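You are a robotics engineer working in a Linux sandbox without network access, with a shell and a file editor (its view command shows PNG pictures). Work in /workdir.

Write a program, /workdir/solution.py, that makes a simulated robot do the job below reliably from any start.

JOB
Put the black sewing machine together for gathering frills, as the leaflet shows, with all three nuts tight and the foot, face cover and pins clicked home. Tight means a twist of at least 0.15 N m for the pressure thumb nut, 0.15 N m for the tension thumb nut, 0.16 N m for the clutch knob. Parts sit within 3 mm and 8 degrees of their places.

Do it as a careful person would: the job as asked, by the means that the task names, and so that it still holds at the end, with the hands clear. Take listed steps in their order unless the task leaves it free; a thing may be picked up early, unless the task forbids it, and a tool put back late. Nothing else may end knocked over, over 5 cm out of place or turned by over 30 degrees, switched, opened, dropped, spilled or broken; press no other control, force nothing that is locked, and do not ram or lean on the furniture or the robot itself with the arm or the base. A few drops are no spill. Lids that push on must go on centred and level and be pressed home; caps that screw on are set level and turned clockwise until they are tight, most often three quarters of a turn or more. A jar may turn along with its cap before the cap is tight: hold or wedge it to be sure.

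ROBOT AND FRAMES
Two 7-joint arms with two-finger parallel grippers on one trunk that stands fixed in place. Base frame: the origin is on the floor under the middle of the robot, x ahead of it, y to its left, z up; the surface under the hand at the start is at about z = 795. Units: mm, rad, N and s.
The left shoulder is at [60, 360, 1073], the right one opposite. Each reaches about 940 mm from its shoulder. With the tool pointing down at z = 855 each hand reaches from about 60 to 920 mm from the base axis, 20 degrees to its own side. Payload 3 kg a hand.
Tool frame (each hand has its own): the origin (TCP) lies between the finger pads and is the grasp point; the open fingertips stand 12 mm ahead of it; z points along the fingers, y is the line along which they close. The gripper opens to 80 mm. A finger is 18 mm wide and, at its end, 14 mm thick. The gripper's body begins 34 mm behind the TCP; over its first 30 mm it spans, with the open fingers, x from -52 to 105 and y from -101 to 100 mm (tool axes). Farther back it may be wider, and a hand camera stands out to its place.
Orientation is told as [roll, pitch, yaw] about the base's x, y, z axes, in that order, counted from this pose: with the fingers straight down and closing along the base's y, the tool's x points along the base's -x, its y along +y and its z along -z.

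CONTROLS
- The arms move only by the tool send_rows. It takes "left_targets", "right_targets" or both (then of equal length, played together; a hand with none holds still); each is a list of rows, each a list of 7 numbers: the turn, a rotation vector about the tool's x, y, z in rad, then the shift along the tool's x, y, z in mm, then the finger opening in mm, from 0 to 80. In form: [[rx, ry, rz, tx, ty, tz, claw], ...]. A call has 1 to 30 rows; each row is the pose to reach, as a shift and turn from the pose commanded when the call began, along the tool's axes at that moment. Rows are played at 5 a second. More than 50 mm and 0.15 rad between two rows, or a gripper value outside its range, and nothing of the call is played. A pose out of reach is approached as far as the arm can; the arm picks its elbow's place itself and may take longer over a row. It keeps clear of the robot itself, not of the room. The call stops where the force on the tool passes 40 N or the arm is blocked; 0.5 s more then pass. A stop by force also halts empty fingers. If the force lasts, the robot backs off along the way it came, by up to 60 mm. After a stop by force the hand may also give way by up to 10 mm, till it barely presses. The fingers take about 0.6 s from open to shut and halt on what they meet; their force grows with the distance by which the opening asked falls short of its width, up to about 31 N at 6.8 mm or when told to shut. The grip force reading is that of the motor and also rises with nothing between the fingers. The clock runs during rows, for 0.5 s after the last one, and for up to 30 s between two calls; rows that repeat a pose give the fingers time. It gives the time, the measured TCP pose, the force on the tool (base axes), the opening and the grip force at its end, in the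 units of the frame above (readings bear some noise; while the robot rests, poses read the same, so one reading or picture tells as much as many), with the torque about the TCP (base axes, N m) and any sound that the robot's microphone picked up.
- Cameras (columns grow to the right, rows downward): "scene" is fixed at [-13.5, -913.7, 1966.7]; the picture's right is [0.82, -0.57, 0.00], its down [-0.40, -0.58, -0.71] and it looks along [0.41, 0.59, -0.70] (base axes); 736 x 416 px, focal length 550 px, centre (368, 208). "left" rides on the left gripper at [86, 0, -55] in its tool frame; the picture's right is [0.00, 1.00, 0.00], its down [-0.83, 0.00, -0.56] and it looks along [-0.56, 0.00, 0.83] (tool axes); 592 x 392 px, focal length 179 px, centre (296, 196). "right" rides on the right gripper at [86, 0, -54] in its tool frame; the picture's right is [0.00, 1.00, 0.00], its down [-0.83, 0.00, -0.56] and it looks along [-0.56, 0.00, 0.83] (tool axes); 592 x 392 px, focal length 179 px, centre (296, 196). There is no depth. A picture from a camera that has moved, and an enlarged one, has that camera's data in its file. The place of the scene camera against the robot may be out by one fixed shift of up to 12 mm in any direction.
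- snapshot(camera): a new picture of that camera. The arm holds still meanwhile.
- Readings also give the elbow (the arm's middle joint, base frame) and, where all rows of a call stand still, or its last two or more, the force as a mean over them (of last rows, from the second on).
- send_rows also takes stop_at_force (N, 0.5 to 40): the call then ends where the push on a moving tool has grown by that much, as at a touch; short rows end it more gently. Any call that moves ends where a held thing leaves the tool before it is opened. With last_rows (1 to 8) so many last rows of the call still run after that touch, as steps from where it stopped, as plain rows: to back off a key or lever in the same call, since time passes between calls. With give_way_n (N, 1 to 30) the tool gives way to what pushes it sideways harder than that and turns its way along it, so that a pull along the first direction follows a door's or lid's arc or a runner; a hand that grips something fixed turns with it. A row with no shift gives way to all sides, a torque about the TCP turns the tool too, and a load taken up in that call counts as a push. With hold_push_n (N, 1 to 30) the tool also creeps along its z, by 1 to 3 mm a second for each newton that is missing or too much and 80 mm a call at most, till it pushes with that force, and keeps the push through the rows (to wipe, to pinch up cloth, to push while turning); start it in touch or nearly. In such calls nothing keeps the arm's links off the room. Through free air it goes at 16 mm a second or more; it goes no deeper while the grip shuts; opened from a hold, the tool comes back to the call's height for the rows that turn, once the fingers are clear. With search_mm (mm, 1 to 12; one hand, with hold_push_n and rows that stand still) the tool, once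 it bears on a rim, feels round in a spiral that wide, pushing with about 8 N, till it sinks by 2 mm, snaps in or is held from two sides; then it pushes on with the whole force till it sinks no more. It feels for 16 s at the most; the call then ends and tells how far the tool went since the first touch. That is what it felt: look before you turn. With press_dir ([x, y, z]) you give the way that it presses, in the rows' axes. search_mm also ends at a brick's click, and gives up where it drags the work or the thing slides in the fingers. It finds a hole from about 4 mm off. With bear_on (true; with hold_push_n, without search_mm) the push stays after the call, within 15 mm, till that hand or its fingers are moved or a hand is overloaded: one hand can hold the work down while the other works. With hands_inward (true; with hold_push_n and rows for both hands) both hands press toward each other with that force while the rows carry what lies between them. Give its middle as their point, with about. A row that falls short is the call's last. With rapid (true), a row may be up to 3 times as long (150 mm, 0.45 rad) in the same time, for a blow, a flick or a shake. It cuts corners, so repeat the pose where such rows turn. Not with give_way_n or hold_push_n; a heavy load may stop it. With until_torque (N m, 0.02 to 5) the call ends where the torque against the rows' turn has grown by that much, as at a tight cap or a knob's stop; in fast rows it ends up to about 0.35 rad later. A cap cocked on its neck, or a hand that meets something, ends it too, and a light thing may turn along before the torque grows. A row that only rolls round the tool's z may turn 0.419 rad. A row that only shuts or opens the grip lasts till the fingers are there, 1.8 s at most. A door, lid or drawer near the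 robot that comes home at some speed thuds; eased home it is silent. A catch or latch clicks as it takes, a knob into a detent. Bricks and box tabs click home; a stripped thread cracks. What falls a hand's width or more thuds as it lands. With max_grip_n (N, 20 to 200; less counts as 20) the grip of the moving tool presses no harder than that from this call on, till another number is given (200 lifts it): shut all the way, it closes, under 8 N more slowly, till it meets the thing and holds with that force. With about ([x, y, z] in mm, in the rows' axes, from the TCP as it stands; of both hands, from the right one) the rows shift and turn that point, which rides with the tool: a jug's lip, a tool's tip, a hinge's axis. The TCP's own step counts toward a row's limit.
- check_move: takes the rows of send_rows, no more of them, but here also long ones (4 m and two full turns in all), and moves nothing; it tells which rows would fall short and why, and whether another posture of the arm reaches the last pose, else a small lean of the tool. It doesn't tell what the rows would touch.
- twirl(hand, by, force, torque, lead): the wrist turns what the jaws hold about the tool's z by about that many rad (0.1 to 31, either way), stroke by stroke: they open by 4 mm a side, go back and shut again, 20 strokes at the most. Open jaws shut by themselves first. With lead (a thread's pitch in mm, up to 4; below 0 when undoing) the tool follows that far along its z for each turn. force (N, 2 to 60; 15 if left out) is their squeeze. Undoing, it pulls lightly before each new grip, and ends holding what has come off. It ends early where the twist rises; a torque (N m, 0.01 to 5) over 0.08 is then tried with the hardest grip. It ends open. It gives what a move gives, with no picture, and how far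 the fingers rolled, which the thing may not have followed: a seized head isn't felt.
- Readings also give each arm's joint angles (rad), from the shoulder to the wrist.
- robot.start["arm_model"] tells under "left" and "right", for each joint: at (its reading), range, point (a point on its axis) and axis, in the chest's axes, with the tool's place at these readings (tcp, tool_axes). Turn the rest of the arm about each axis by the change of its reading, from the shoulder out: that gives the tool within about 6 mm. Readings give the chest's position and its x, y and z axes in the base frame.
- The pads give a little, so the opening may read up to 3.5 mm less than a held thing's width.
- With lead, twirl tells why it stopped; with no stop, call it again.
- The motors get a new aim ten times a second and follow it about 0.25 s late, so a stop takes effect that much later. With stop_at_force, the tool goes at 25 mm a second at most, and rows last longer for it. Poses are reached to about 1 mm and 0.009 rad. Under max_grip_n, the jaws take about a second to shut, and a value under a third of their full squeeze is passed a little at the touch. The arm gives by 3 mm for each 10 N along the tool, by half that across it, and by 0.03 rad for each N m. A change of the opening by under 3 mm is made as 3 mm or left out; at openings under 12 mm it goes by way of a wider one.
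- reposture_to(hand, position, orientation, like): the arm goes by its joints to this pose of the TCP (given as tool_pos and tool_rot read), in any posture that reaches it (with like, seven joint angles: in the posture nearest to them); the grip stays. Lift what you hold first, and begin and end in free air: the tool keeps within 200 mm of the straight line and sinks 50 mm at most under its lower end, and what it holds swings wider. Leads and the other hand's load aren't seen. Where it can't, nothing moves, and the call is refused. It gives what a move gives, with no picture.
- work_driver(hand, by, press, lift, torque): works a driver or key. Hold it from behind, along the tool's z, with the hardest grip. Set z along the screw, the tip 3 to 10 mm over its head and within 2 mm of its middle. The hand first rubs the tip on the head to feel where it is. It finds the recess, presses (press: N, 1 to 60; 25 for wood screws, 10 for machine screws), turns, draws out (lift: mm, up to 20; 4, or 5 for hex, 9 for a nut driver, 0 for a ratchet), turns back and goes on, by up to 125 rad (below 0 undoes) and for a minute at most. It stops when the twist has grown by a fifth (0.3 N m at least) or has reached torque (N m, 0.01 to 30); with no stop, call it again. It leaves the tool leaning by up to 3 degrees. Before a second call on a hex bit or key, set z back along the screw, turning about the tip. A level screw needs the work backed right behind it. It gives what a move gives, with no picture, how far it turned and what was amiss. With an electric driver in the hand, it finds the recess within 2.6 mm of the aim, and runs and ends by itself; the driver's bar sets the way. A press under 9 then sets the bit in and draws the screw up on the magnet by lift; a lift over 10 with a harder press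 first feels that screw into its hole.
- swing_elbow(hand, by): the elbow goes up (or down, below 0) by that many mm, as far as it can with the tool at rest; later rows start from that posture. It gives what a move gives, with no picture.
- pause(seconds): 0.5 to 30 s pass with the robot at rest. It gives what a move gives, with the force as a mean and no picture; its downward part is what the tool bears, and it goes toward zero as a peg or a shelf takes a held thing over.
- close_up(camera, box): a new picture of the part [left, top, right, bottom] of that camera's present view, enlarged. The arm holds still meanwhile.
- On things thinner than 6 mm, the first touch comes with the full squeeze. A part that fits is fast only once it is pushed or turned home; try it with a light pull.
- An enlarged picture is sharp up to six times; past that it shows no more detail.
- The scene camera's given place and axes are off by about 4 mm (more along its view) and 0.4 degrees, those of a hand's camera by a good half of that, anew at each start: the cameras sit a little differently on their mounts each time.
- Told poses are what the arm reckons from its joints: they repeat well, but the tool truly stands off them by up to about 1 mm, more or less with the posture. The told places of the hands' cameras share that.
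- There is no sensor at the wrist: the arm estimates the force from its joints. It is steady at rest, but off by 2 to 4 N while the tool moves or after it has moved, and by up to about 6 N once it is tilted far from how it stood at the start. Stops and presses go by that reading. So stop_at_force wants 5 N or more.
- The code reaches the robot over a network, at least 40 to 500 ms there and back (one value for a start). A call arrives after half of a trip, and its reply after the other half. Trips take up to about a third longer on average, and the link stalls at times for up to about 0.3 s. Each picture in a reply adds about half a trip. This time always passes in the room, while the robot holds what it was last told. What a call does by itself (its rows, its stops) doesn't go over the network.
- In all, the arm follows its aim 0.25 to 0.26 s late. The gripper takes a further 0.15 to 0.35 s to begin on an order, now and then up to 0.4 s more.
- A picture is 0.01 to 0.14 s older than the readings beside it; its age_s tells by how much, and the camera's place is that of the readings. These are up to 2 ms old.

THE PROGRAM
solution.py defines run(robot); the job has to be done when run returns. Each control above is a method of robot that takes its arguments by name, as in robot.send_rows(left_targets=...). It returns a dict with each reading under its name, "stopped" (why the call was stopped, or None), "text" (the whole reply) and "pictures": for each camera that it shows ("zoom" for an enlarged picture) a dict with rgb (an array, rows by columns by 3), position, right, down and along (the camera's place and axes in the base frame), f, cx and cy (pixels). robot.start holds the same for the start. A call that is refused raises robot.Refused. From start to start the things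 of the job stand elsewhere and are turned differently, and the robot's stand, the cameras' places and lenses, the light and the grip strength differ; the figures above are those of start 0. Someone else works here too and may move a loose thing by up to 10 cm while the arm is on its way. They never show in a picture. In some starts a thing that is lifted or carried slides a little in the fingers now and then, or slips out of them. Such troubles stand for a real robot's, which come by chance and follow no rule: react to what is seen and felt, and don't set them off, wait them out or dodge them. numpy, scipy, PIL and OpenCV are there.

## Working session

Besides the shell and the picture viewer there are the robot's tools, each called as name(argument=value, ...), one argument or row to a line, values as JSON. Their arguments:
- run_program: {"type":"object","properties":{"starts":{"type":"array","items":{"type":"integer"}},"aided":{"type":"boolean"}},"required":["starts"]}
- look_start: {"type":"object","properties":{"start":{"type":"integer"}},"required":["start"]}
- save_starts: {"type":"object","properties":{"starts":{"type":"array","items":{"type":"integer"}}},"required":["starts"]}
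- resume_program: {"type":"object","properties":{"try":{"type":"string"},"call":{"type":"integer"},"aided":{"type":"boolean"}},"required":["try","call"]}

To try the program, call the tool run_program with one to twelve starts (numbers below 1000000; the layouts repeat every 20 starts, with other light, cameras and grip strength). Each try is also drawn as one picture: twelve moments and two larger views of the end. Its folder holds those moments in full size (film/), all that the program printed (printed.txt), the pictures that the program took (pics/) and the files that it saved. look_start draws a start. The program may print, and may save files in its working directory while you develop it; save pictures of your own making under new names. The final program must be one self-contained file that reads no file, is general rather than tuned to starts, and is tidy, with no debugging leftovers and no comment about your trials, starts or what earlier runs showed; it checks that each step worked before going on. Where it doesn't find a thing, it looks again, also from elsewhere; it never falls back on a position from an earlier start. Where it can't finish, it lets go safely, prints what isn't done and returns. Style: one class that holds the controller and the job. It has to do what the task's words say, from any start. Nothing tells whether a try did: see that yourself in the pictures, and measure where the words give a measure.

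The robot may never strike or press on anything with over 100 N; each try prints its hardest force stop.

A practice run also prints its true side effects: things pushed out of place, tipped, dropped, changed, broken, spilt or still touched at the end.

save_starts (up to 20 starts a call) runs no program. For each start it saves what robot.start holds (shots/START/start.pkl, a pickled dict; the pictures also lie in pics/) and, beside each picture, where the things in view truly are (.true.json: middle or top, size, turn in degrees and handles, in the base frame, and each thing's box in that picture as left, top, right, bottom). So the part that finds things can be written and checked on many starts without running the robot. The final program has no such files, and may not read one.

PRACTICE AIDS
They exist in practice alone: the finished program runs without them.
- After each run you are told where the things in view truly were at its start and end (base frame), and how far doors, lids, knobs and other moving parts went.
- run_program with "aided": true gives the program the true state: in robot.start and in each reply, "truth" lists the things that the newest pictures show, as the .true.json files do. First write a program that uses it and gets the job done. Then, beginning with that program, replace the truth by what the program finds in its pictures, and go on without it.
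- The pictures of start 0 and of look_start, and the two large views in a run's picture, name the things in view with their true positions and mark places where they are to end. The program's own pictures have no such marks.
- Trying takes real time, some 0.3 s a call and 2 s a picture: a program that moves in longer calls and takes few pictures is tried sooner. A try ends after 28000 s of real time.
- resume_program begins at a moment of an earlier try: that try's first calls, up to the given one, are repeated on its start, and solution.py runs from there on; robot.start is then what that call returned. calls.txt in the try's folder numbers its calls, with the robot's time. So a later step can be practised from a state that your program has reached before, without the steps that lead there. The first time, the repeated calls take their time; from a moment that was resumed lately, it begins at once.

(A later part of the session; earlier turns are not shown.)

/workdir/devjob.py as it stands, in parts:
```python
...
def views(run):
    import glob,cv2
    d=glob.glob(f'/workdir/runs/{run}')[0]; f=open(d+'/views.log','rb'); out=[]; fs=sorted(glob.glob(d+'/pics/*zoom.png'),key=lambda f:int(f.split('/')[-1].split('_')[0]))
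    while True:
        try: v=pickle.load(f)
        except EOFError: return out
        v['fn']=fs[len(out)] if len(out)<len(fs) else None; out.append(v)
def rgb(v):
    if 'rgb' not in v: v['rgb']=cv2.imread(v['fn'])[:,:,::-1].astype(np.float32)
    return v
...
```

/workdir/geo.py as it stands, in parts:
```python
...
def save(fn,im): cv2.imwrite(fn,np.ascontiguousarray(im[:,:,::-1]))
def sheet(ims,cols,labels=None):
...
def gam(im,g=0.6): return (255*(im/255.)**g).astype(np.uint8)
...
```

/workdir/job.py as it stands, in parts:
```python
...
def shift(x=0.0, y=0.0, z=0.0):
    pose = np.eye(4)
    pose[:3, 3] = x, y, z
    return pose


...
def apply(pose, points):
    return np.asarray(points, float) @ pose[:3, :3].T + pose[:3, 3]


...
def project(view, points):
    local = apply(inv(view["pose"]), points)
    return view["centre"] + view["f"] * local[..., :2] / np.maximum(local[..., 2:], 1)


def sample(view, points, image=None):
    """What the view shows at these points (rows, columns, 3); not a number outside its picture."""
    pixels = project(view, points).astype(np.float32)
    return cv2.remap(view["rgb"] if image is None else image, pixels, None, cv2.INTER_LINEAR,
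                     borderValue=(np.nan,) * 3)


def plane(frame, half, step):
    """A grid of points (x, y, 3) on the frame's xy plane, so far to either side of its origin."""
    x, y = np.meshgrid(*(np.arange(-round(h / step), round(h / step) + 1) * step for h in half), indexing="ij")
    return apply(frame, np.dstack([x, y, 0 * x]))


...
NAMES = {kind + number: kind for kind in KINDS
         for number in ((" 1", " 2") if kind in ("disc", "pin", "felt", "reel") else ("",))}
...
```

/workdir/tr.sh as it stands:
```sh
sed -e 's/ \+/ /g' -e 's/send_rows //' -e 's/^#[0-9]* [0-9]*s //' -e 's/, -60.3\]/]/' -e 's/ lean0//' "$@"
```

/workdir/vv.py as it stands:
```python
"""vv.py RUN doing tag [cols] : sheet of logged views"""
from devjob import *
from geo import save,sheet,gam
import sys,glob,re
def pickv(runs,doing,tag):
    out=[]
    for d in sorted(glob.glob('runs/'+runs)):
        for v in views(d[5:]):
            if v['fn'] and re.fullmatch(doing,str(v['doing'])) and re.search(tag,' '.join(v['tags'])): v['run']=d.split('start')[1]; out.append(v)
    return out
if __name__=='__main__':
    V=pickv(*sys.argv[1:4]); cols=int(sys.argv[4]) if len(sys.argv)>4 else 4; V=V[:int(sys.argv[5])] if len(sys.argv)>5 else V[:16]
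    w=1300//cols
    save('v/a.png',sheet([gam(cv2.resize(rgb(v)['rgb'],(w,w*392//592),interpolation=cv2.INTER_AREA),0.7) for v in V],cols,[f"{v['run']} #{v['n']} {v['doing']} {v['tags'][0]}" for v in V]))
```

```bash
cd /workdir; cat > dr.sh <<'EOF'
for f in "$@"; do echo "=== $f"; sh tr.sh runs/$f/trace.txt | sed -E 's/\(([-0-9.]+) ([-0-9.]+) ([-0-9.]+)\|[^)]*\)/(\3)/g; s/!! advance [a-z_]+( [12])? RuntimeError/!!/; s/([0-9])\.[0-9]([],])/\1\2/g' | grep -v '^>> search' | cut -c1-150; done
EOF
sh dr.sh 024_start200 024_start217
```

```text
=== 024_start200
survey [541.4 71.3 800] missing [] low {}
pick bobbin l [265, 173] [0.92 0.4 1d] [0.97 0.4 40d] o 18.6
== dropped bobbin [-135, -110, 4] 77
>> found lying bobbin [-179, -99] 0.5
pick bobbin r lean72 [-179, -99] [0.39 0.3 6d] [0.44 0.6 38d] o 11.3
put bobbin [-199, -60] [0.39 0.9 0d]
pick bobbin r lean30 [-199, -60] [0.40 0.6 0d] [0.46 0.2 7d] o 18.6
put bobbin [-197, -58] [0.81 3.4 31d]
pick bobbin l lean15 [-197, -58] [0.85 0.7 8d] [0.86 0.1 50d] o 18.4
put bobbin [-200, -60] [0.87 0.5 9d]
== RESULT bobbin True
pick pin 2 l [154, 318, -51] [0.63 1.5 0d] o 5.3
== dropped pin 2 [107, -441, -24] 50
>> found lying pin [156, -594] 0.66
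!! no arm can take it to its seat
>> found lying pin [155, -593] 0.65
!! no arm can take it to its seat
>> found lying pin [160, -512] 0.65
!! no arm can take it to its seat
>> found lying pin [157, -571] 0.64
!! no arm can take it to its seat
>> found lying pin [167, -338] 0.64
!! no arm can take it to its seat
>> found lying pin [164, -436] 0.63
!! no arm can take it to its seat
== RESULT pin 2 False
pick pressure_nut r lean15 [23, -262] [0.70 1.1 38d] [0.60 0.9 50d] o 23.7
== dropped pressure_nut [-133, -110, 4] 73
>> found pressure_nut [-184, -110] 0.81
pick pressure_nut l [-184, -110] [0.83 0.4 6d] [0.79 0.4 40d] o 23.7
put pressure_nut [-149, -110] [0.82 0.4 25d]
== RESULT pressure_nut True
pick foot r [-182, 147] [0.77 1.3 0d] [0.71 0.9 35d] o 13.3
== dropped foot [92, -392, 28] 62
>> found lying foot 1 [87, -521] 0.89
pick foot r lean56 [87, -521] [0.85 0.5 0d] [0.72 0.8 23d] o 10.8
put foot [-200, -236] [0.54 1.0 55d]
pick foot l [-200, -236] [0.81 2.3 0d] [0.76 0.4 36d] o 13.3
put foot [-74, 158, 0] [0.79 0.8 18d]
pick foot l lean18 [-74, 158, 0] [0.74 0.5 16d] [0.66 0.5 47d] o 13.6
put foot [-76, 162, 0] [0.79 2.7 30d]
pick foot l lean58 [-76, 162, 0] o 13.1
put foot [-74, 164, 0] [0.33 1.7 75d]
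== RESULT foot True
pick long_spring l lean15 [138, 103] [0.85 0.6 0d] [0.63 0.3 28d] o 13.1
== dropped long_spring [-135, -10, 0] 50
>> found lying long_spring [-2, 64, 0] 0.58
!! no arm can take it to its seat
>> found lying long_spring [-16, 159, 0] 0.57
pick long_spring l lean20 [-16, 159, 0] [0.44 14.9 0d] o 27.4
!! it has been moved
pick long_spring l lean20 [-2, 164, 0] [0.44 6.0 0d] [0.50 11.9 1d] o 27.4
!! it is not quite where it seemed to be
pick long_spring l lean30 [4, 153, 0] [0.42 20.9 0d] o 27.4
!! it has been moved
pick long_spring l lean20 [23, 144, 0] [0.41 17.7 0d] o 27.4
!! it has been moved
pick long_spring l lean30 [19, 161, 0] [0.33 15.4 0d] o 27.4
!! it has been moved
pick long_spring l lean20 [4, 165, 0] [0.41 0.7 1d] [0.45 12.3 1d] o 27.4
!! it is not quite where it seemed to be
pick long_spring l lean20 [5, 153, 0] [0.44 19.0 0d] [0.34 6.4 1d] o 27.4
!! it is not quite where it seemed to be
pick long_spring l lean20 [26, 144, 0] [0.40 27.6 0d] o 27.4
!! it has been moved
pick long_spring l lean20 [8, 165, 0] [0.49 20.5 0d] o 27.4
!! it has been moved
== RESULT long_spring False
pick pin 1 l [135, 349, -51] [0.66 1.2 0d] o 5.3
== dropped pin 1 [-144, -234, 34] 71
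>> found lying pin [164, -435] 0.6
!! no arm can take it to its seat
>> found lying pin [159, -511] 0.65
!! no arm can take it to its seat
>> found lying pin [77, -414] 0.64
pick pin 1 r lean90 [77, -414] [0.53 2.0 0d] [0.57 6.6 44d] o 19.8
!! it is not quite where it seemed to be
pick pin 1 r lean90 [73, -408] [0.53 1.4 0d] [0.56 2.0 44d] o 4.6
fit pin 1 r stop(10.8) S3(5.2)snap P(-4.3) free(34.1)
== RESULT pin 1 True
>> found foot [-75, 165, 0] 0.77
pick foot r lean18 [-75, 165, 0] [0.80 0.4 30d] [0.59 0.8 47d] o 13.3
== dropped foot [-122, -12, 13] 84
>> found lying foot 1 [-159, -41] 0.88
pick foot r lean96 [-159, -41] [0.81 0.9 1d] [0.83 1.4 24d] o 10.8
put foot [24, -485] [0.80 0.8 0d]
pick foot r lean34 [24, -485] [0.78 0.3 0d] [0.76 0.5 7d] o 10.8
put foot [-74, 123, 0] [0.62 3.5 36d]
pick foot l lean58 [-74, 123, 0] o 13.1
put foot [-75, 164, 0] [0.34 0.8 74d]
== RESULT foot True
pick reel 1 r [91, -272] [0.86 1.3 22d] [0.70 0.3 34d] o 30.6
== dropped reel 1 [24, -460, 31] 76
>> found lying reel [19, -535] 0.59
pick reel 1 r lean30 [19, -535] [0.49 1.1 0d] [0.44 0.5 7d] o 31.3
put reel 1 [-203, 187] [0.80 3.6 33d]
pick reel 1 r [-203, 187] [0.97 0.6 0d] [0.70 0.4 34d] o 30.1
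put reel 1 [-198, 190] [0.97 1.3 0d]
== RESULT reel 1 True
=== 024_start217
survey [590.9 220.6 800] missing [] low {}
pick foot r lean18 [-198, 15] [0.77 0.7 16d] [0.67 0.2 47d] o 13.3
== dropped foot [-27, -587, -2] 71
>> found foot [-24, -544] 0.83
pick foot r lean18 [-24, -544] [0.82 0.7 17d] [0.57 0.1 47d] o 13.3
put foot [-75, 143, 0] [0.77 2.9 36d]
pick foot r lean58 [-75, 143, 0] o 13.0
put foot [-75, 165, 0] [0.32 0.3 76d]
== RESULT foot True
pick foot l lean31 [-75, 165, 0] [0.73 0.9 37d] [0.55 0.6 57d] o 13.3
== dropped foot [-178, -192, 15] 81
>> found lying foot 0 [-214, -225] 0.68
pick foot l lean34 [-214, -225] [0.72 1.2 0d] [0.57 0.6 7d] o 13.0
put foot [-76, 171, 0] [0.82 0.2 36d]
pick foot l lean18 [-76, 171, 0] [0.78 1.1 23d] [0.68 0.4 46d] o 13.3
put foot [-77, 161, 0] [0.76 3.9 29d]
pick foot r lean58 [-77, 161, 0] o 13.0
put foot [-75, 165, 0] [0.37 1.3 76d]
== RESULT foot True
pick pin 1 l [211, 203, -51] [0.68 1.3 0d] o 5.2
== dropped pin 1 [-187, -597, 5] 73
>> found lying pin [-179, -589] 0.65
pick pin 1 r lean90 [-179, -589] [0.59 1.1 1d] [0.38 8.4 45d] o 19.1
!! it is not quite where it seemed to be
pick pin 1 r lean90 [-174, -581] [0.61 2.6 1d] [0.39 1.2 45d] o 4.3
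fit pin 1 r stop(11.9) S3(11.0) stop(11.2) S5(10.6) stop(10.6) stop(17.7) S3(10.9) stop(10.9) stop(17.4) S3(10.8) stop(10.7) stop(17.2) S3(10.5) stop(
!! it does not go in
put pin 1 [-167, -234] [0.53 6.9 0d]
pick pin 1 r lean90 [-167, -234] [0.52 1.5 8d] [0.50 9.9 45d] o 19.4
!! it is not quite where it seemed to be
pick pin 1 r lean90 [-176, -234] [0.52 8.8 0d] o 19.4
!! it has been moved
pick pin 1 r lean90 [-167, -234] [0.49 6.4 8d] o 19.4
!! it has been moved
pick pin 1 r lean90 [-161, -235] [0.44 0.1 7d] [0.38 3.1 45d] o 4.3
fit pin 1 r free(-0.8) P(-17.7)snap free(34.3)
== RESULT pin 1 True
pick pressure_nut l [-153, -3] [0.66 0.6 12d] [0.80 0.3 38d] o 23.8
== dropped pressure_nut [-9, -559, 42] 76
>> found lying pressure_nut [-63, -560] 0.69
pick pressure_nut r lean30 [-63, -560] [0.63 0.3 0d] [0.57 2.6 7d] o 23.8
put pressure_nut [-172, -235] [0.73 1.6 30d]
pick pressure_nut l [-172, -235] [0.97 0.5 0d] [0.76 0.5 38d] o 23.8
put pressure_nut [-174, -235] [0.97 0.5 0d]
== RESULT pressure_nut True
pick short_spring r [-200, 135] [0.77 0.3 6d] [0.64 0.5 39d] o 15.1
>> right None thud [50, -560, 59]
== dropped short_spring [49, -546, 56] 72
>> found short_spring [53, -648] 0.85
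pick short_spring r [53, -648] [0.88 0.9 0d] [0.59 0.3 40d] o 15.1
put short_spring [25, -335] [0.58 0.7 19d]
== RESULT short_spring True
pick tension_nut r [-177, -105] [0.52 0.7 13d] [0.60 0.4 40d] o 25.5
== dropped tension_nut [-159, -559, -17] 48
>> found tension_nut [-173, -558] 0.97
pick tension_nut r [-173, -558] [0.96 0.8 0d] [0.69 0.2 39d] o 25.5
put tension_nut [-200, -134] [0.67 0.6 6d]
== RESULT tension_nut True
pick reel 1 r [43, -434] [0.97 0.2 0d] [0.86 0.5 34d] o 31.0
== dropped reel 1 [-94, -284, 0] 55
>> found lying reel [-227, -276] 0.59
pick reel 1 l lean54 [-227, -276] [0.37 1.7 18d] o 44.9
!! it is not where it was
>> found lying reel [-226, -276] 0.58
pick reel 1 l lean54 [-226, -276] [0.40 2.4 17d] o 44.9
!! it is not where it was
>> found reel [-23, 132, 0] 0.56
pick reel 1 l lean30 [-23, 132, 0] o 44.9
!! it is not where it was
>> found reel [-4, 137, 0] 0.57
pick reel 1 l lean15 [-4, 137, 0] [0.31 11.3 34d] o 44.9
!! it has been moved
pick reel 1 l lean30 [-6, 125, 0] o 44.9
!! it is not where it was
>> found reel [-23, 132, 0] 0.55
pick reel 1 l lean30 [-23, 132, 0] o 44.9
!! it is not where it was
>> found reel [-5, 137, 0] 0.57
== RESULT reel 1 False
pick long_spring r lean15 [-130, 45] [0.63 0.4 31d] [0.48 1.5 50d] o 12.8
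== dropped long_spring [-44, -559, 22] 73
>> found long_spring [-29, -557] 0.95
pick long_spring r [-29, -557] [0.89 0.4 0d] [0.55 0.1 38d] o 13.3
put long_spring [-200, -34] [0.87 0.6 0d]
pick long_spring l [-200, -34] [0.90 1.1 0d] [0.56 0.8 38d] o 13.3
put long_spring [-199, -35] [0.88 0.2 0d]
== RESULT long_spring True
pick pin 2 l [223, 170, -51] [0.66 1.3 10d] o 5.2
== dropped pin 2 [200, -126, -23] 47
>> found lying pin [203, -80] 0.61
!! no arm can take it to its seat
>> found lying pin [202, -68] 0.66
!! no arm can take it to its seat
>> found lying pin [202, -69] 0.65
!! no arm can take it to its seat
>> found lying pin [-80, 120, 0] 0.65
pick pin 2 l lean90 [-80, 120, 0] [0.39 6.4 34d] o 19.7
!! it has been moved
>> left the force on the tool passed its limit at 40 N (th [-85, 141, 11]
pick pin 2 l lean90 [-84, 125, 0] [0.39 0.2 34d] [0.38 1.1 44d] o 19.1
!! the fingers did not get it
>> found lying pin [-80, 121, 0] 0.66
pick pin 2 l lean90 [-80, 121, 0] [0.39 5.8 34d] [0.37 0.6 44d] o 19.1
!! the fingers did not get it
>> found lying pin [-0, 175, 0] 0.62
== RESULT pin 2 False
```

```bash
cd /workdir; sh dr.sh 024_start202 024_start204 024_start207 024_start212 | awk '/^== dropped/{buf=$0; next} /^===/{print; next} /^== RESULT/{ if ($0 ~ /True/ && buf !~ /!!/) { n=split(buf,a,"\n"); print a[1] " | " a[2] " OK" } else print buf "\n" $0; buf=""; next} {buf=buf "\n" $0}' | sed -E 's/ o [0-9.]+$//; s/^pick [a-z_]+( [12])? /p /' | awk '/^!!/{printf " %s", $0; next} {printf "\n%s", $0}' | sed 's/it is not quite where it seemed to be/notquite/; s/no arm can take it to its seat/noarm/; s/it has been moved/moved/; s/it is not where it was/gone/; s/the fingers did not get it/missed/'
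```

```text
=== 024_start202

survey [539.3 171.1 800] missing [] low {}
p r [-169, 196] [0.75 1.0 24d] [0.81 0.7 37d] !! drop foot RuntimeError it slipped out of the fingers
 REFUSED reposture_to it found no way there; nothing right [ 0.15 -0.9 -0.08 1.88 -0.17 1.98 0.11] [ 0.55 -0.12 -0.01 1.5 -0.17 1.65 0.53]
>> found lying foot 1 [-168, 157] 0.93 !! drop foot IndexError list index out of range
== RESULT foot LOST
== dropped short_spring [-200, -421, -3] 58
>> found lying short_spring [-199, -414] 0.53
p r lean30 [-199, -414] [0.38 0.6 0d] [0.33 16.9 8d] !! notquite
p r lean30 [-210, -401] [0.37 26.3 0d] !! moved
p r lean30 [-222, -378] [0.35 0.5 0d] [0.35 0.9 8d] !! missed
>> found lying short_spring [-199, -414] 0.52
p r lean30 [-199, -414] [0.38 0.7 0d] !! gone
>> found lying short_spring [-199, -413] 0.48
p r lean30 [-199, -413] [0.44 33.2 0d] !! moved
p r lean30 [-222, -390] [0.35 8.8 0d] !! moved
p r lean30 [-223, -381] [0.36 0.3 0d] [0.36 1.8 8d] !! missed
>> found lying short_spring [-199, -414] 0.44
p r lean30 [-199, -414] [0.46 32.2 0d] !! moved
== RESULT short_spring False
== dropped pressure_nut [-36, -334, 45] 74 | >> found pressure_nut [-114, -335] 0.92 OK
== dropped bobbin [-38, -334, 18] 56 | >> found lying bobbin [-39, -318] 0.51 OK
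== dropped pin 1 [60, -298, 8] 65
>> found lying pin [235, -215] 0.63 !! noarm
>> found lying pin [60, -297] 0.63 !! noarm
>> found lying pin [231, -275] 0.68 !! noarm
>> found lying pin [222, -397] 0.65 !! noarm
>> found lying pin [222, -397] 0.69 !! noarm
>> found lying pin [236, -204] 0.67 !! noarm
== RESULT pin 1 False
== dropped reel 1 [-235, -559, 25] 78 | >> found lying reel [-143, -508] 0.61 OK
== dropped long_spring [94, -359, -4] 78
>> found lying long_spring [68, -197] 0.55 !! noarm
>> found lying long_spring [-33, -198] 0.67 !! noarm
>> found lying long_spring [67, -197] 0.53 !! noarm
>> found lying long_spring [-33, -198] 0.65 !! noarm
>> found lying long_spring [-6, 63, 0] 0.52 !! noarm
>> found lying long_spring [-17, 159, 0] 0.59
p l lean20 [-17, 159, 0] [0.50 13.1 0d] !! moved
== RESULT long_spring False
== dropped pin 2 [-92, -109, 51] 84
>> found lying pin [227, -328] 0.65 !! noarm
>> found lying pin [235, -204] 0.62 !! noarm
>> found lying pin [55, -302] 0.63
p r lean90 [55, -302] [0.53 9.6 35d] !! moved !! noarm
>> found lying pin [218, -453] 0.63 !! noarm
>> found lying pin [210, -565] 0.71 !! noarm
>> found lying pin [211, -555] 0.67
== RESULT pin 2 False
=== 024_start204
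== dropped reel 1 [-234, -410, 15] 74 | >> found lying reel [-227, -410] 0.5 OK
== dropped foot [-200, 415, -16] 67 | >> found lying foot 1 [-202, 345] 0.86 OK
== dropped pin 1 [-167, 347, -15] 54 | >> found lying pin [-194, 318] 0.54 OK
== dropped pressure_nut [-202, 408, -14] 63 | >> found pressure_nut [-202, 421] 0.86 OK
== dropped long_spring [-137, -135, 31] 52
>> found lying long_spring [-2, 63, 0] 0.53 !! noarm
>> found lying long_spring [-51, 223] 0.59
p l lean52 [-51, 223] !! gone
>> found lying long_spring [-78, 168, 0] 0.58
p r lean30 [-78, 168, 0] [0.43 8.3 0d] !! moved
p l lean20 [-83, 174, 0] [0.68 0.7 0d] [0.70 1.3 0d]
put long_spring [-197, 310] [0.33 6.3 19d]
p r [-197, 310] !! gone
>> found lying long_spring [19, 164, 0] 0.58
p l lean20 [19, 164, 0] [0.55 12.6 0d] !! moved
p l lean30 [7, 164, 0] [0.42 21.4 5d] !! moved
p l lean42 [22, 149, 0] [0.33 29.1 41d] !! moved
== RESULT long_spring False
== dropped tension_nut [-214, -410, 16] 73 | >> found tension_nut [-173, -410] 0.69 OK
== dropped bobbin [-115, 230, 34] 73
>> found bobbin [-150, 282] 0.86
p l lean15 [-150, 282] [0.81 1.9 18d] [0.90 0.4 50d] !! something stands where it was to be put
put bobbin [-199, 389] [0.79 0.6 18d]
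== RESULT bobbin True

>> found lying foot 1 [-195, 321] 0.79 !! drop foot IndexError list index out of range
== RESULT foot LOST
== dropped pin 2 [259, 153, -31] 61
>> found lying pin [242, 171] 0.58 !! noarm
>> found lying pin [242, 171] 0.58 !! noarm
>> found lying pin [2, 168, 0] 0.54 !! noarm
>> found lying pin [-23, 142, 0] 0.6
p l lean90 [-23, 142, 0] [0.56 3.0 35d] [0.56 0.9 45d] !! missed
>> found lying pin [-2, 105, 0] 0.57 !! noarm
>> found lying pin [-2, 105, 0] 0.57 !! noarm
== RESULT pin 2 False
== dropped short_spring [198, 100, 6] 51 | >> found short_spring [202, 129] 0.84 OK
=== 024_start207
== dropped tension_nut [199, 52, 35] 58 | >> found tension_nut [200, 39] 0.89 OK
== dropped pressure_nut [174, -25, -0] 53 | >> found pressure_nut [175, 10] 0.85 OK
== dropped foot [-127, 167, 29] 50
>> found lying foot -1 [20, 160, 0] 0.61
p l lean80 [20, 160, 0] [0.50 15.9 0d] !! moved
p l lean77 [11, 173, 0] [0.59 14.2 34d] !! moved
p l lean76 [9, 187, 0] [0.72 2.5 24d] [0.49 6.7 39d] !! notquite !! noarm
>> found lying foot 0 [-11, 152, 0] 0.68
p r lean94 [-11, 152, 0] [0.41 30.4 39d] !! moved
p r lean94 [-36, 169, 0] [0.63 35.5 33d] !! moved
p l lean81 [-63, 193, 0] [0.42 30.0 0d] !! moved
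p l lean24 [-79, 168, 0] [0.36 1.2 0d] [0.38 1.3 1d] !! missed
>> found lying foot -1 [12, 166, 0] 0.59
p l lean80 [12, 166, 0] [0.53 1.5 0d] !! moved
== RESULT foot False
== dropped long_spring [200, 79, 37] 74
>> found lying long_spring [254, -206] 0.54 !! noarm
>> found lying long_spring [24, 171, 0] 0.53
p l lean30 [24, 171, 0] [0.44 14.7 0d] !! moved
p l lean54 [39, 170, 0] !! gone
>> found lying long_spring [-19, 112, 0] 0.54
p r lean20 [-19, 112, 0] [0.49 15.7 0d] !! moved !! noarm
>> found lying long_spring [19, 166, 0] 0.58
p l lean20 [19, 166, 0] [0.53 10.9 0d] !! moved
p l lean30 [8, 164, 0] [0.51 7.0 0d] !! moved
p l lean20 [1, 165, 0] [0.47 1.2 0d] [0.50 0.9 1d] !! missed
== RESULT long_spring False
== dropped pin 1 [-199, -263, 4] 70 | >> found lying pin [-198, -280] 0.64 OK
== dropped reel 1 [-200, -246, 39] 82
>> found reel [-23, 93, 0] 0.61
p l lean64 [-23, 93, 0] !! gone
>> found reel [32, 129, 0] 0.56
p l lean15 [32, 129, 0] !! gone
>> found reel [32, 128, 0] 0.56
p l lean15 [32, 128, 0] !! gone
>> found reel [-22, 131, 0] 0.57
p l lean30 [-22, 131, 0] !! gone
>> found reel [-32, 155, 0] 0.58
p r [-32, 155, 0] [0.34 11.2 26d] !! moved
p r [-23, 162, 0] [0.30 5.0 26d] !! gone
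>> found reel [-32, 155, 0] 0.62
== RESULT reel 1 False
=== 024_start212
== dropped pressure_nut [-187, 401, 13] 72
>> found pressure_nut [-157, 370] 0.88
p r [-157, 370] [0.72 0.5 19d] [0.75 0.2 40d] !! it slipped out of the fingers
>> found pressure_nut [-157, 370] 0.89
p r [-157, 370] [0.76 0.5 24d] [0.75 0.2 40d]
put pressure_nut [226, 40] [0.81 1.3 0d]
== RESULT pressure_nut True
== dropped pin 1 [-136, 205, -5] 74
>> found lying pin [-255, -102] 0.65 !! noarm
>> found lying pin [-255, -320] 0.68 !! noarm
>> found lying pin [-255, -320] 0.62 !! noarm
>> found lying pin [-255, -359] 0.61 !! noarm
>> found lying pin [213, -587] 0.65 !! noarm
>> found lying pin [198, -415] 0.68 !! noarm
== RESULT pin 1 False
== dropped short_spring [-188, 403, 50] 80
>> found lying short_spring [-79, 642] 0.43
p l lean20 [-79, 642] [0.45 4.0 1d] [0.30 0.5 1d] !! missed
>> found lying short_spring [-79, 642] 0.42
p l lean20 [-79, 642] [0.43 4.1 1d] [0.34 0.7 1d] !! missed
>> found lying short_spring [-258, -396] 0.51
p r lean54 [-258, -396] !! gone
>> found lying short_spring [-258, -413] 0.52
p r lean79 [-258, -413] [0.45 13.2 0d] !! moved
p r lean79 [-264, -425] [0.35 30.6 0d] !! moved
p r lean20 [-247, -450] [0.40 15.0 0d] !! moved
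p r lean30 [-261, -456] !! gone
>> found lying short_spring [-259, -410] 0.5
== RESULT short_spring False
== dropped bobbin [-166, 174, 33] 60
>> found lying bobbin [-180, 176] 0.54
p r lean30 [-180, 176] [0.37 1.1 1d] [0.51 0.1 8d]
put bobbin [27, 365] [0.87 1.8 31d]
p l lean15 [27, 365] [0.79 1.3 17d] !! gone
>> found bobbin [58, 305] 0.92
p l lean15 [58, 305] [0.80 0.6 17d] [0.92 0.4 50d]
put bobbin [-175, -36] [0.76 0.8 17d]
== RESULT bobbin True
== dropped tension_nut [-186, 378, 3] 65
>> found tension_nut [-190, 324] 0.96
>> right the arm was blocked; the commanded pose is now the [-187, 325, -24]
p r [-190, 324] [0.60 0.7 19d] [0.71 0.3 40d] !! the right hand met something
p r [-189, 325] [0.68 0.5 1d] [0.92 0.4 40d] !! the right hand fell short
p r lean30 [-189, 325] [0.80 0.3 0d] [0.64 0.5 16d]
put tension_nut [26, 364] [0.82 0.9 1d]
p l [26, 364] [0.90 0.9 0d] [0.75 0.4 41d]
put tension_nut [-174, -136] [0.68 1.0 13d]
== RESULT tension_nut True
== dropped foot [-17, -291, 4] 63
>> found lying foot 0 [49, -358] 0.66
p r lean24 [49, -358] [0.53 1.4 1d] [0.49 1.0 1d] !! gone
>> found lying foot 1 [-143, 100] 0.83
p r lean80 [-143, 100] [0.88 0.9 0d] [0.90 0.7 8d]
put foot [55, 416] [0.86 5.4 0d]
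p l lean34 [55, 416] [0.86 0.3 0d] [0.76 0.1 8d] !! it slipped out of the fingers
>> found lying foot -1 [78, 473] 0.89
p l lean46 [78, 473] [0.82 0.4 33d] [0.73 0.2 63d]
put foot [49, 388] [0.75 1.4 0d]
p l lean18 [49, 388] [0.80 0.6 16d] [0.67 0.7 47d]
put foot [-76, 141, 0] [0.72 1.3 24d]
p l lean58 [-76, 141, 0] !! gone
== RESULT foot True
```

```bash
cd /workdir; cat > ds.py <<'EOF'
"""Dataset of lost-part looks: (run, name, overview views, true place)."""
from vv import *
from fake import Fake
TN={'bobbin':'wound bobbin','long_spring':'long spring','short_spring':'short spring','pressure_nut':'pressure thumb nut','tension_nut':'tension thumb nut','foot':'gathering foot','reel':'cotton reel'}
def cases(glob_='024_*'):
    out=[]
    for d in sorted(glob.glob('runs/'+glob_)):
        V=views(d[5:]); T=[t for t in open(d+'/trace.txt') if t.startswith('#')]
        for i,t in enumerate(T):
            if '== dropped' in t:
                n=int(t[1:].split()[0]); name=t.split('dropped ')[1].split(' [')[0]; at=eval('['+t.split('[')[1].split(']')[0]+']')
                e=next(u for u in T[i:] if 'RESULT' in u or u is T[-1]); n2=int(e[1:].split()[0])
                p=next((int(u[1:].split()[0]) for u in T[i:] if ' put ' in u or ' fit ' in u),n2)
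                W=[v for v in V if n<=v['n']<=min(n2,p) and v['fn']]
                for v in W: v['run']=d.split('start')[1]
                out.append(dict(run=d.split('start')[1],name=name,at=at,views=W,n=n))
    return out
if __name__=='__main__':
    ims=[];labs=[]
    for c in cases():
        if not re.fullmatch(sys.argv[1],c['name']): continue
        v=next((v for v in c['views'] if v['tags'][0]=='look_over' and v['span']>200),None)
        if v is None: continue
        im=rgb(v)['rgb'].copy(); tr=[t for t in v['truth'] or [] if t['name']==TN.get(NAMES[c['name']])]
        for t in tr:
            u=project(v,np.array(t['centre'],float)); cv2.circle(im,tuple(int(x) for x in u),30,(0,255,0),1)
        ims.append(cv2.resize(im,(433,287),interpolation=cv2.INTER_AREA)); labs.append(f"{c['run']} {c['name']} {np.round(c['at'])}")
    save('v/a.png',sheet([gam(i,0.8) for i in ims[:12]],3,labs[:12]))
EOF
python3 ds.py 'long_spring|short_spring|reel 1'
```

```text
(no output)
```

View /workdir/v/a.png

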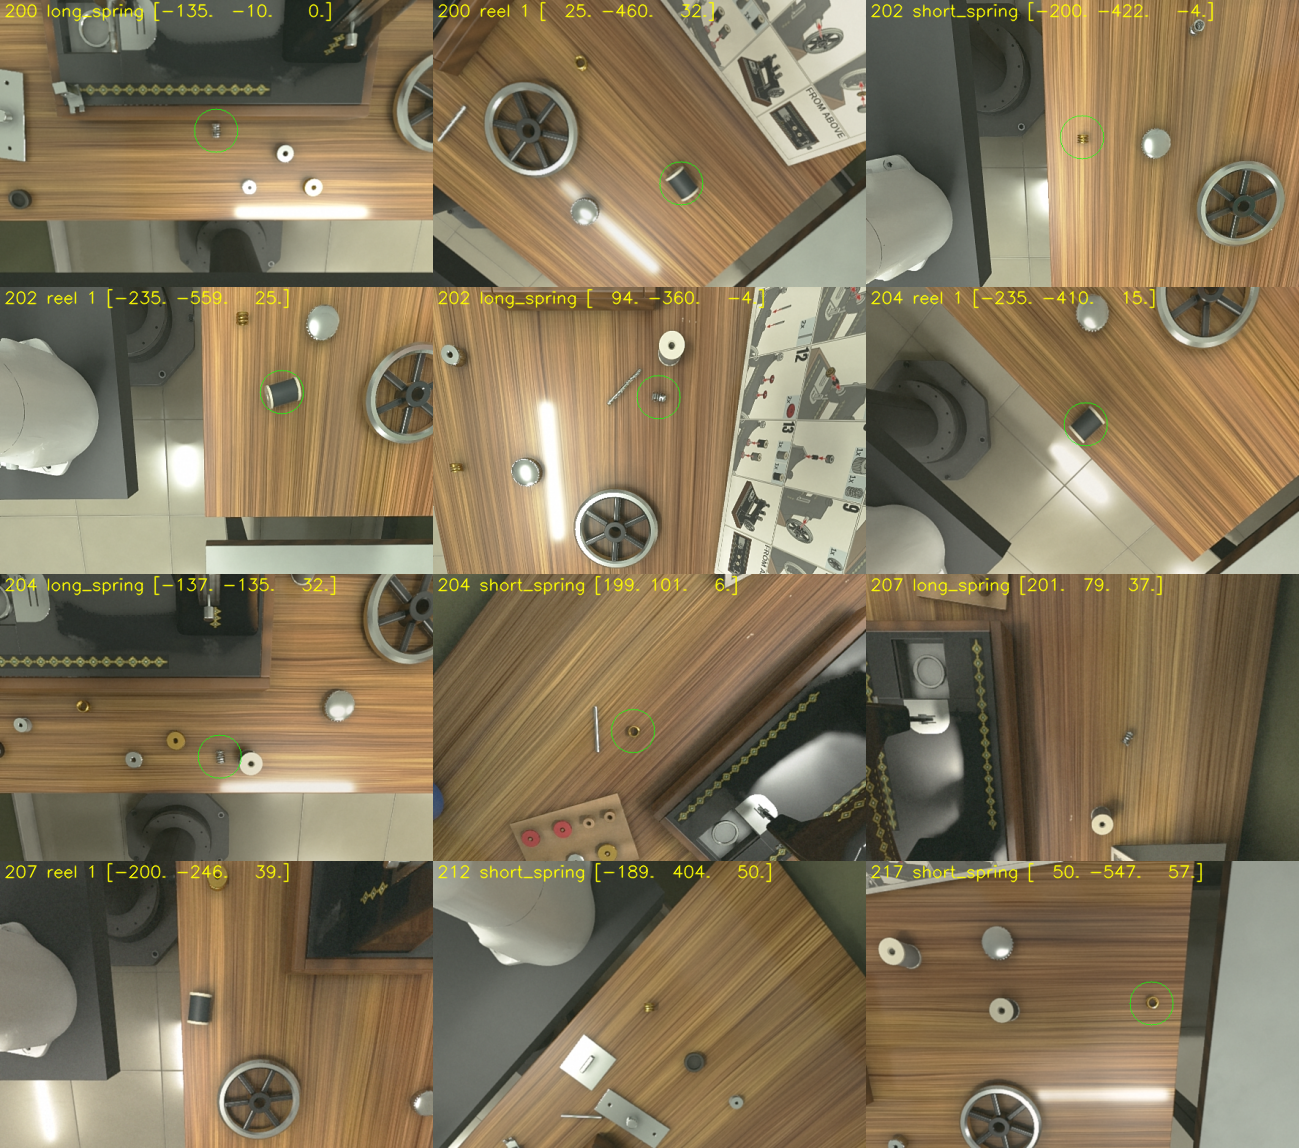

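```bash
cd /workdir; cat > t_odd.py <<'EOF'
from ds import *
def oddness(view,frame,half,step):
    seen=sample(view,plane(frame,half,step)); ok=np.isfinite(seen[...,0])
    seen=cv2.GaussianBlur(seen,(0,0),max(0.5,0.5/step))
    log=np.log(seen+10); chroma=np.dstack([log[...,0]-log[...,1],log[...,1]-log[...,2],log[...,1]])
    return seen,chroma
ims=[];labs=[]
for c in cases():
    if not re.fullmatch(sys.argv[1],c['name']): continue
    # nearest zoom on the true thing
    V=[v for v in c['views'] if v['span']<200]; tr=None
    for v in c['views']:
        t=[t for t in v['truth'] or [] if t['name']==TN.get(NAMES[c['name']])]
        if t: tr=min((np.array(x['centre'],float) for x in t),key=lambda p:np.linalg.norm(apply(inv(v['machine']),p)-c['at'])); break
    if tr is None: continue
    V=[v for v in V if np.abs(project(v,tr)-(296,196)).max()<150][:2]
    for v in V:
        rgb(v); F=v['machine']@shift(*apply(inv(v['machine']),tr)); seen,ch=oddness(v,F,(40,40),0.5)
        bg=np.nanmedian(ch,axis=(0,1)); d=ch-bg; row=ch-np.nanmedian(ch,axis=1,keepdims=True)
        g=lambda a:np.dstack([np.nan_to_num(np.clip(128+a,0,255))]*3)
        ims.append(np.hstack([np.nan_to_num(seen),g(d[...,0]*400),g(d[...,1]*300),g(np.linalg.norm(row*(400,300,100),axis=2)*2-128)])); labs.append(f"{c['run']} {c['name']} {v['tags'][0]}")
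save('v/a.png',sheet(ims[:16],2,labs[:16]))
EOF
python3 t_odd.py 'long_spring|short_spring|bobbin' 2>&1 | grep -v Warn | head
```

```text
  bg=np.nanmedian(ch,axis=(0,1)); d=ch-bg; row=ch-np.nanmedian(ch,axis=1,keepdims=True)
```

View /workdir/v/a.png

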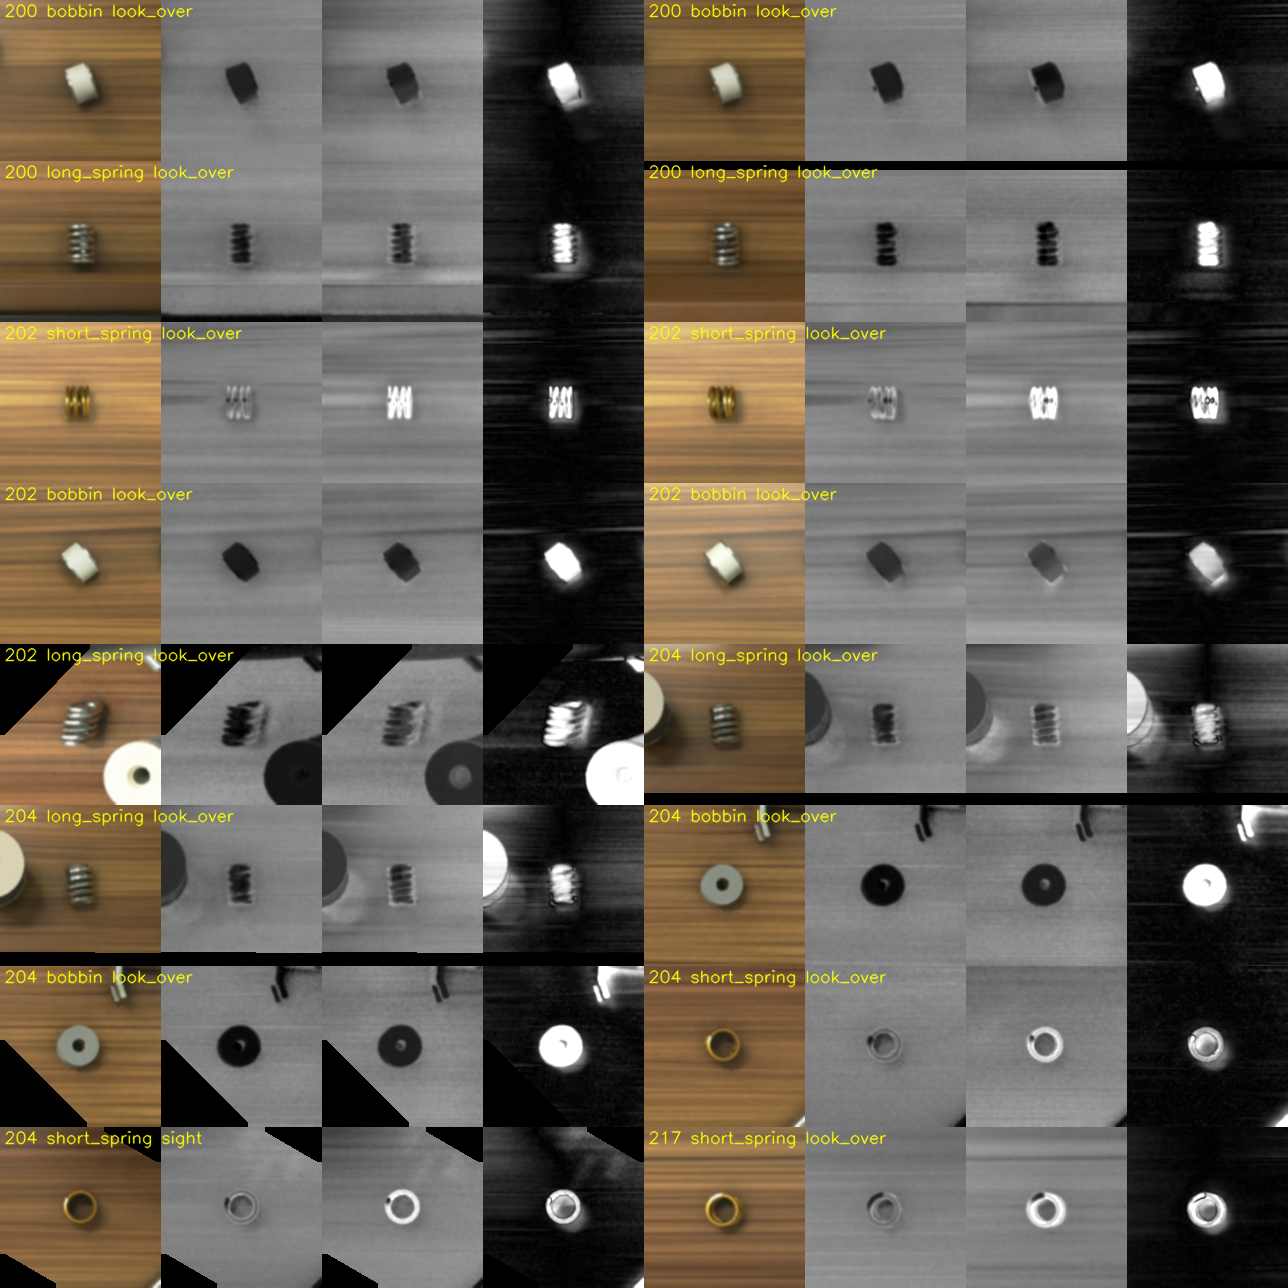

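```bash
cd /workdir; python3 ds.py 'foot|pin .'
```

```text
(no output)
```

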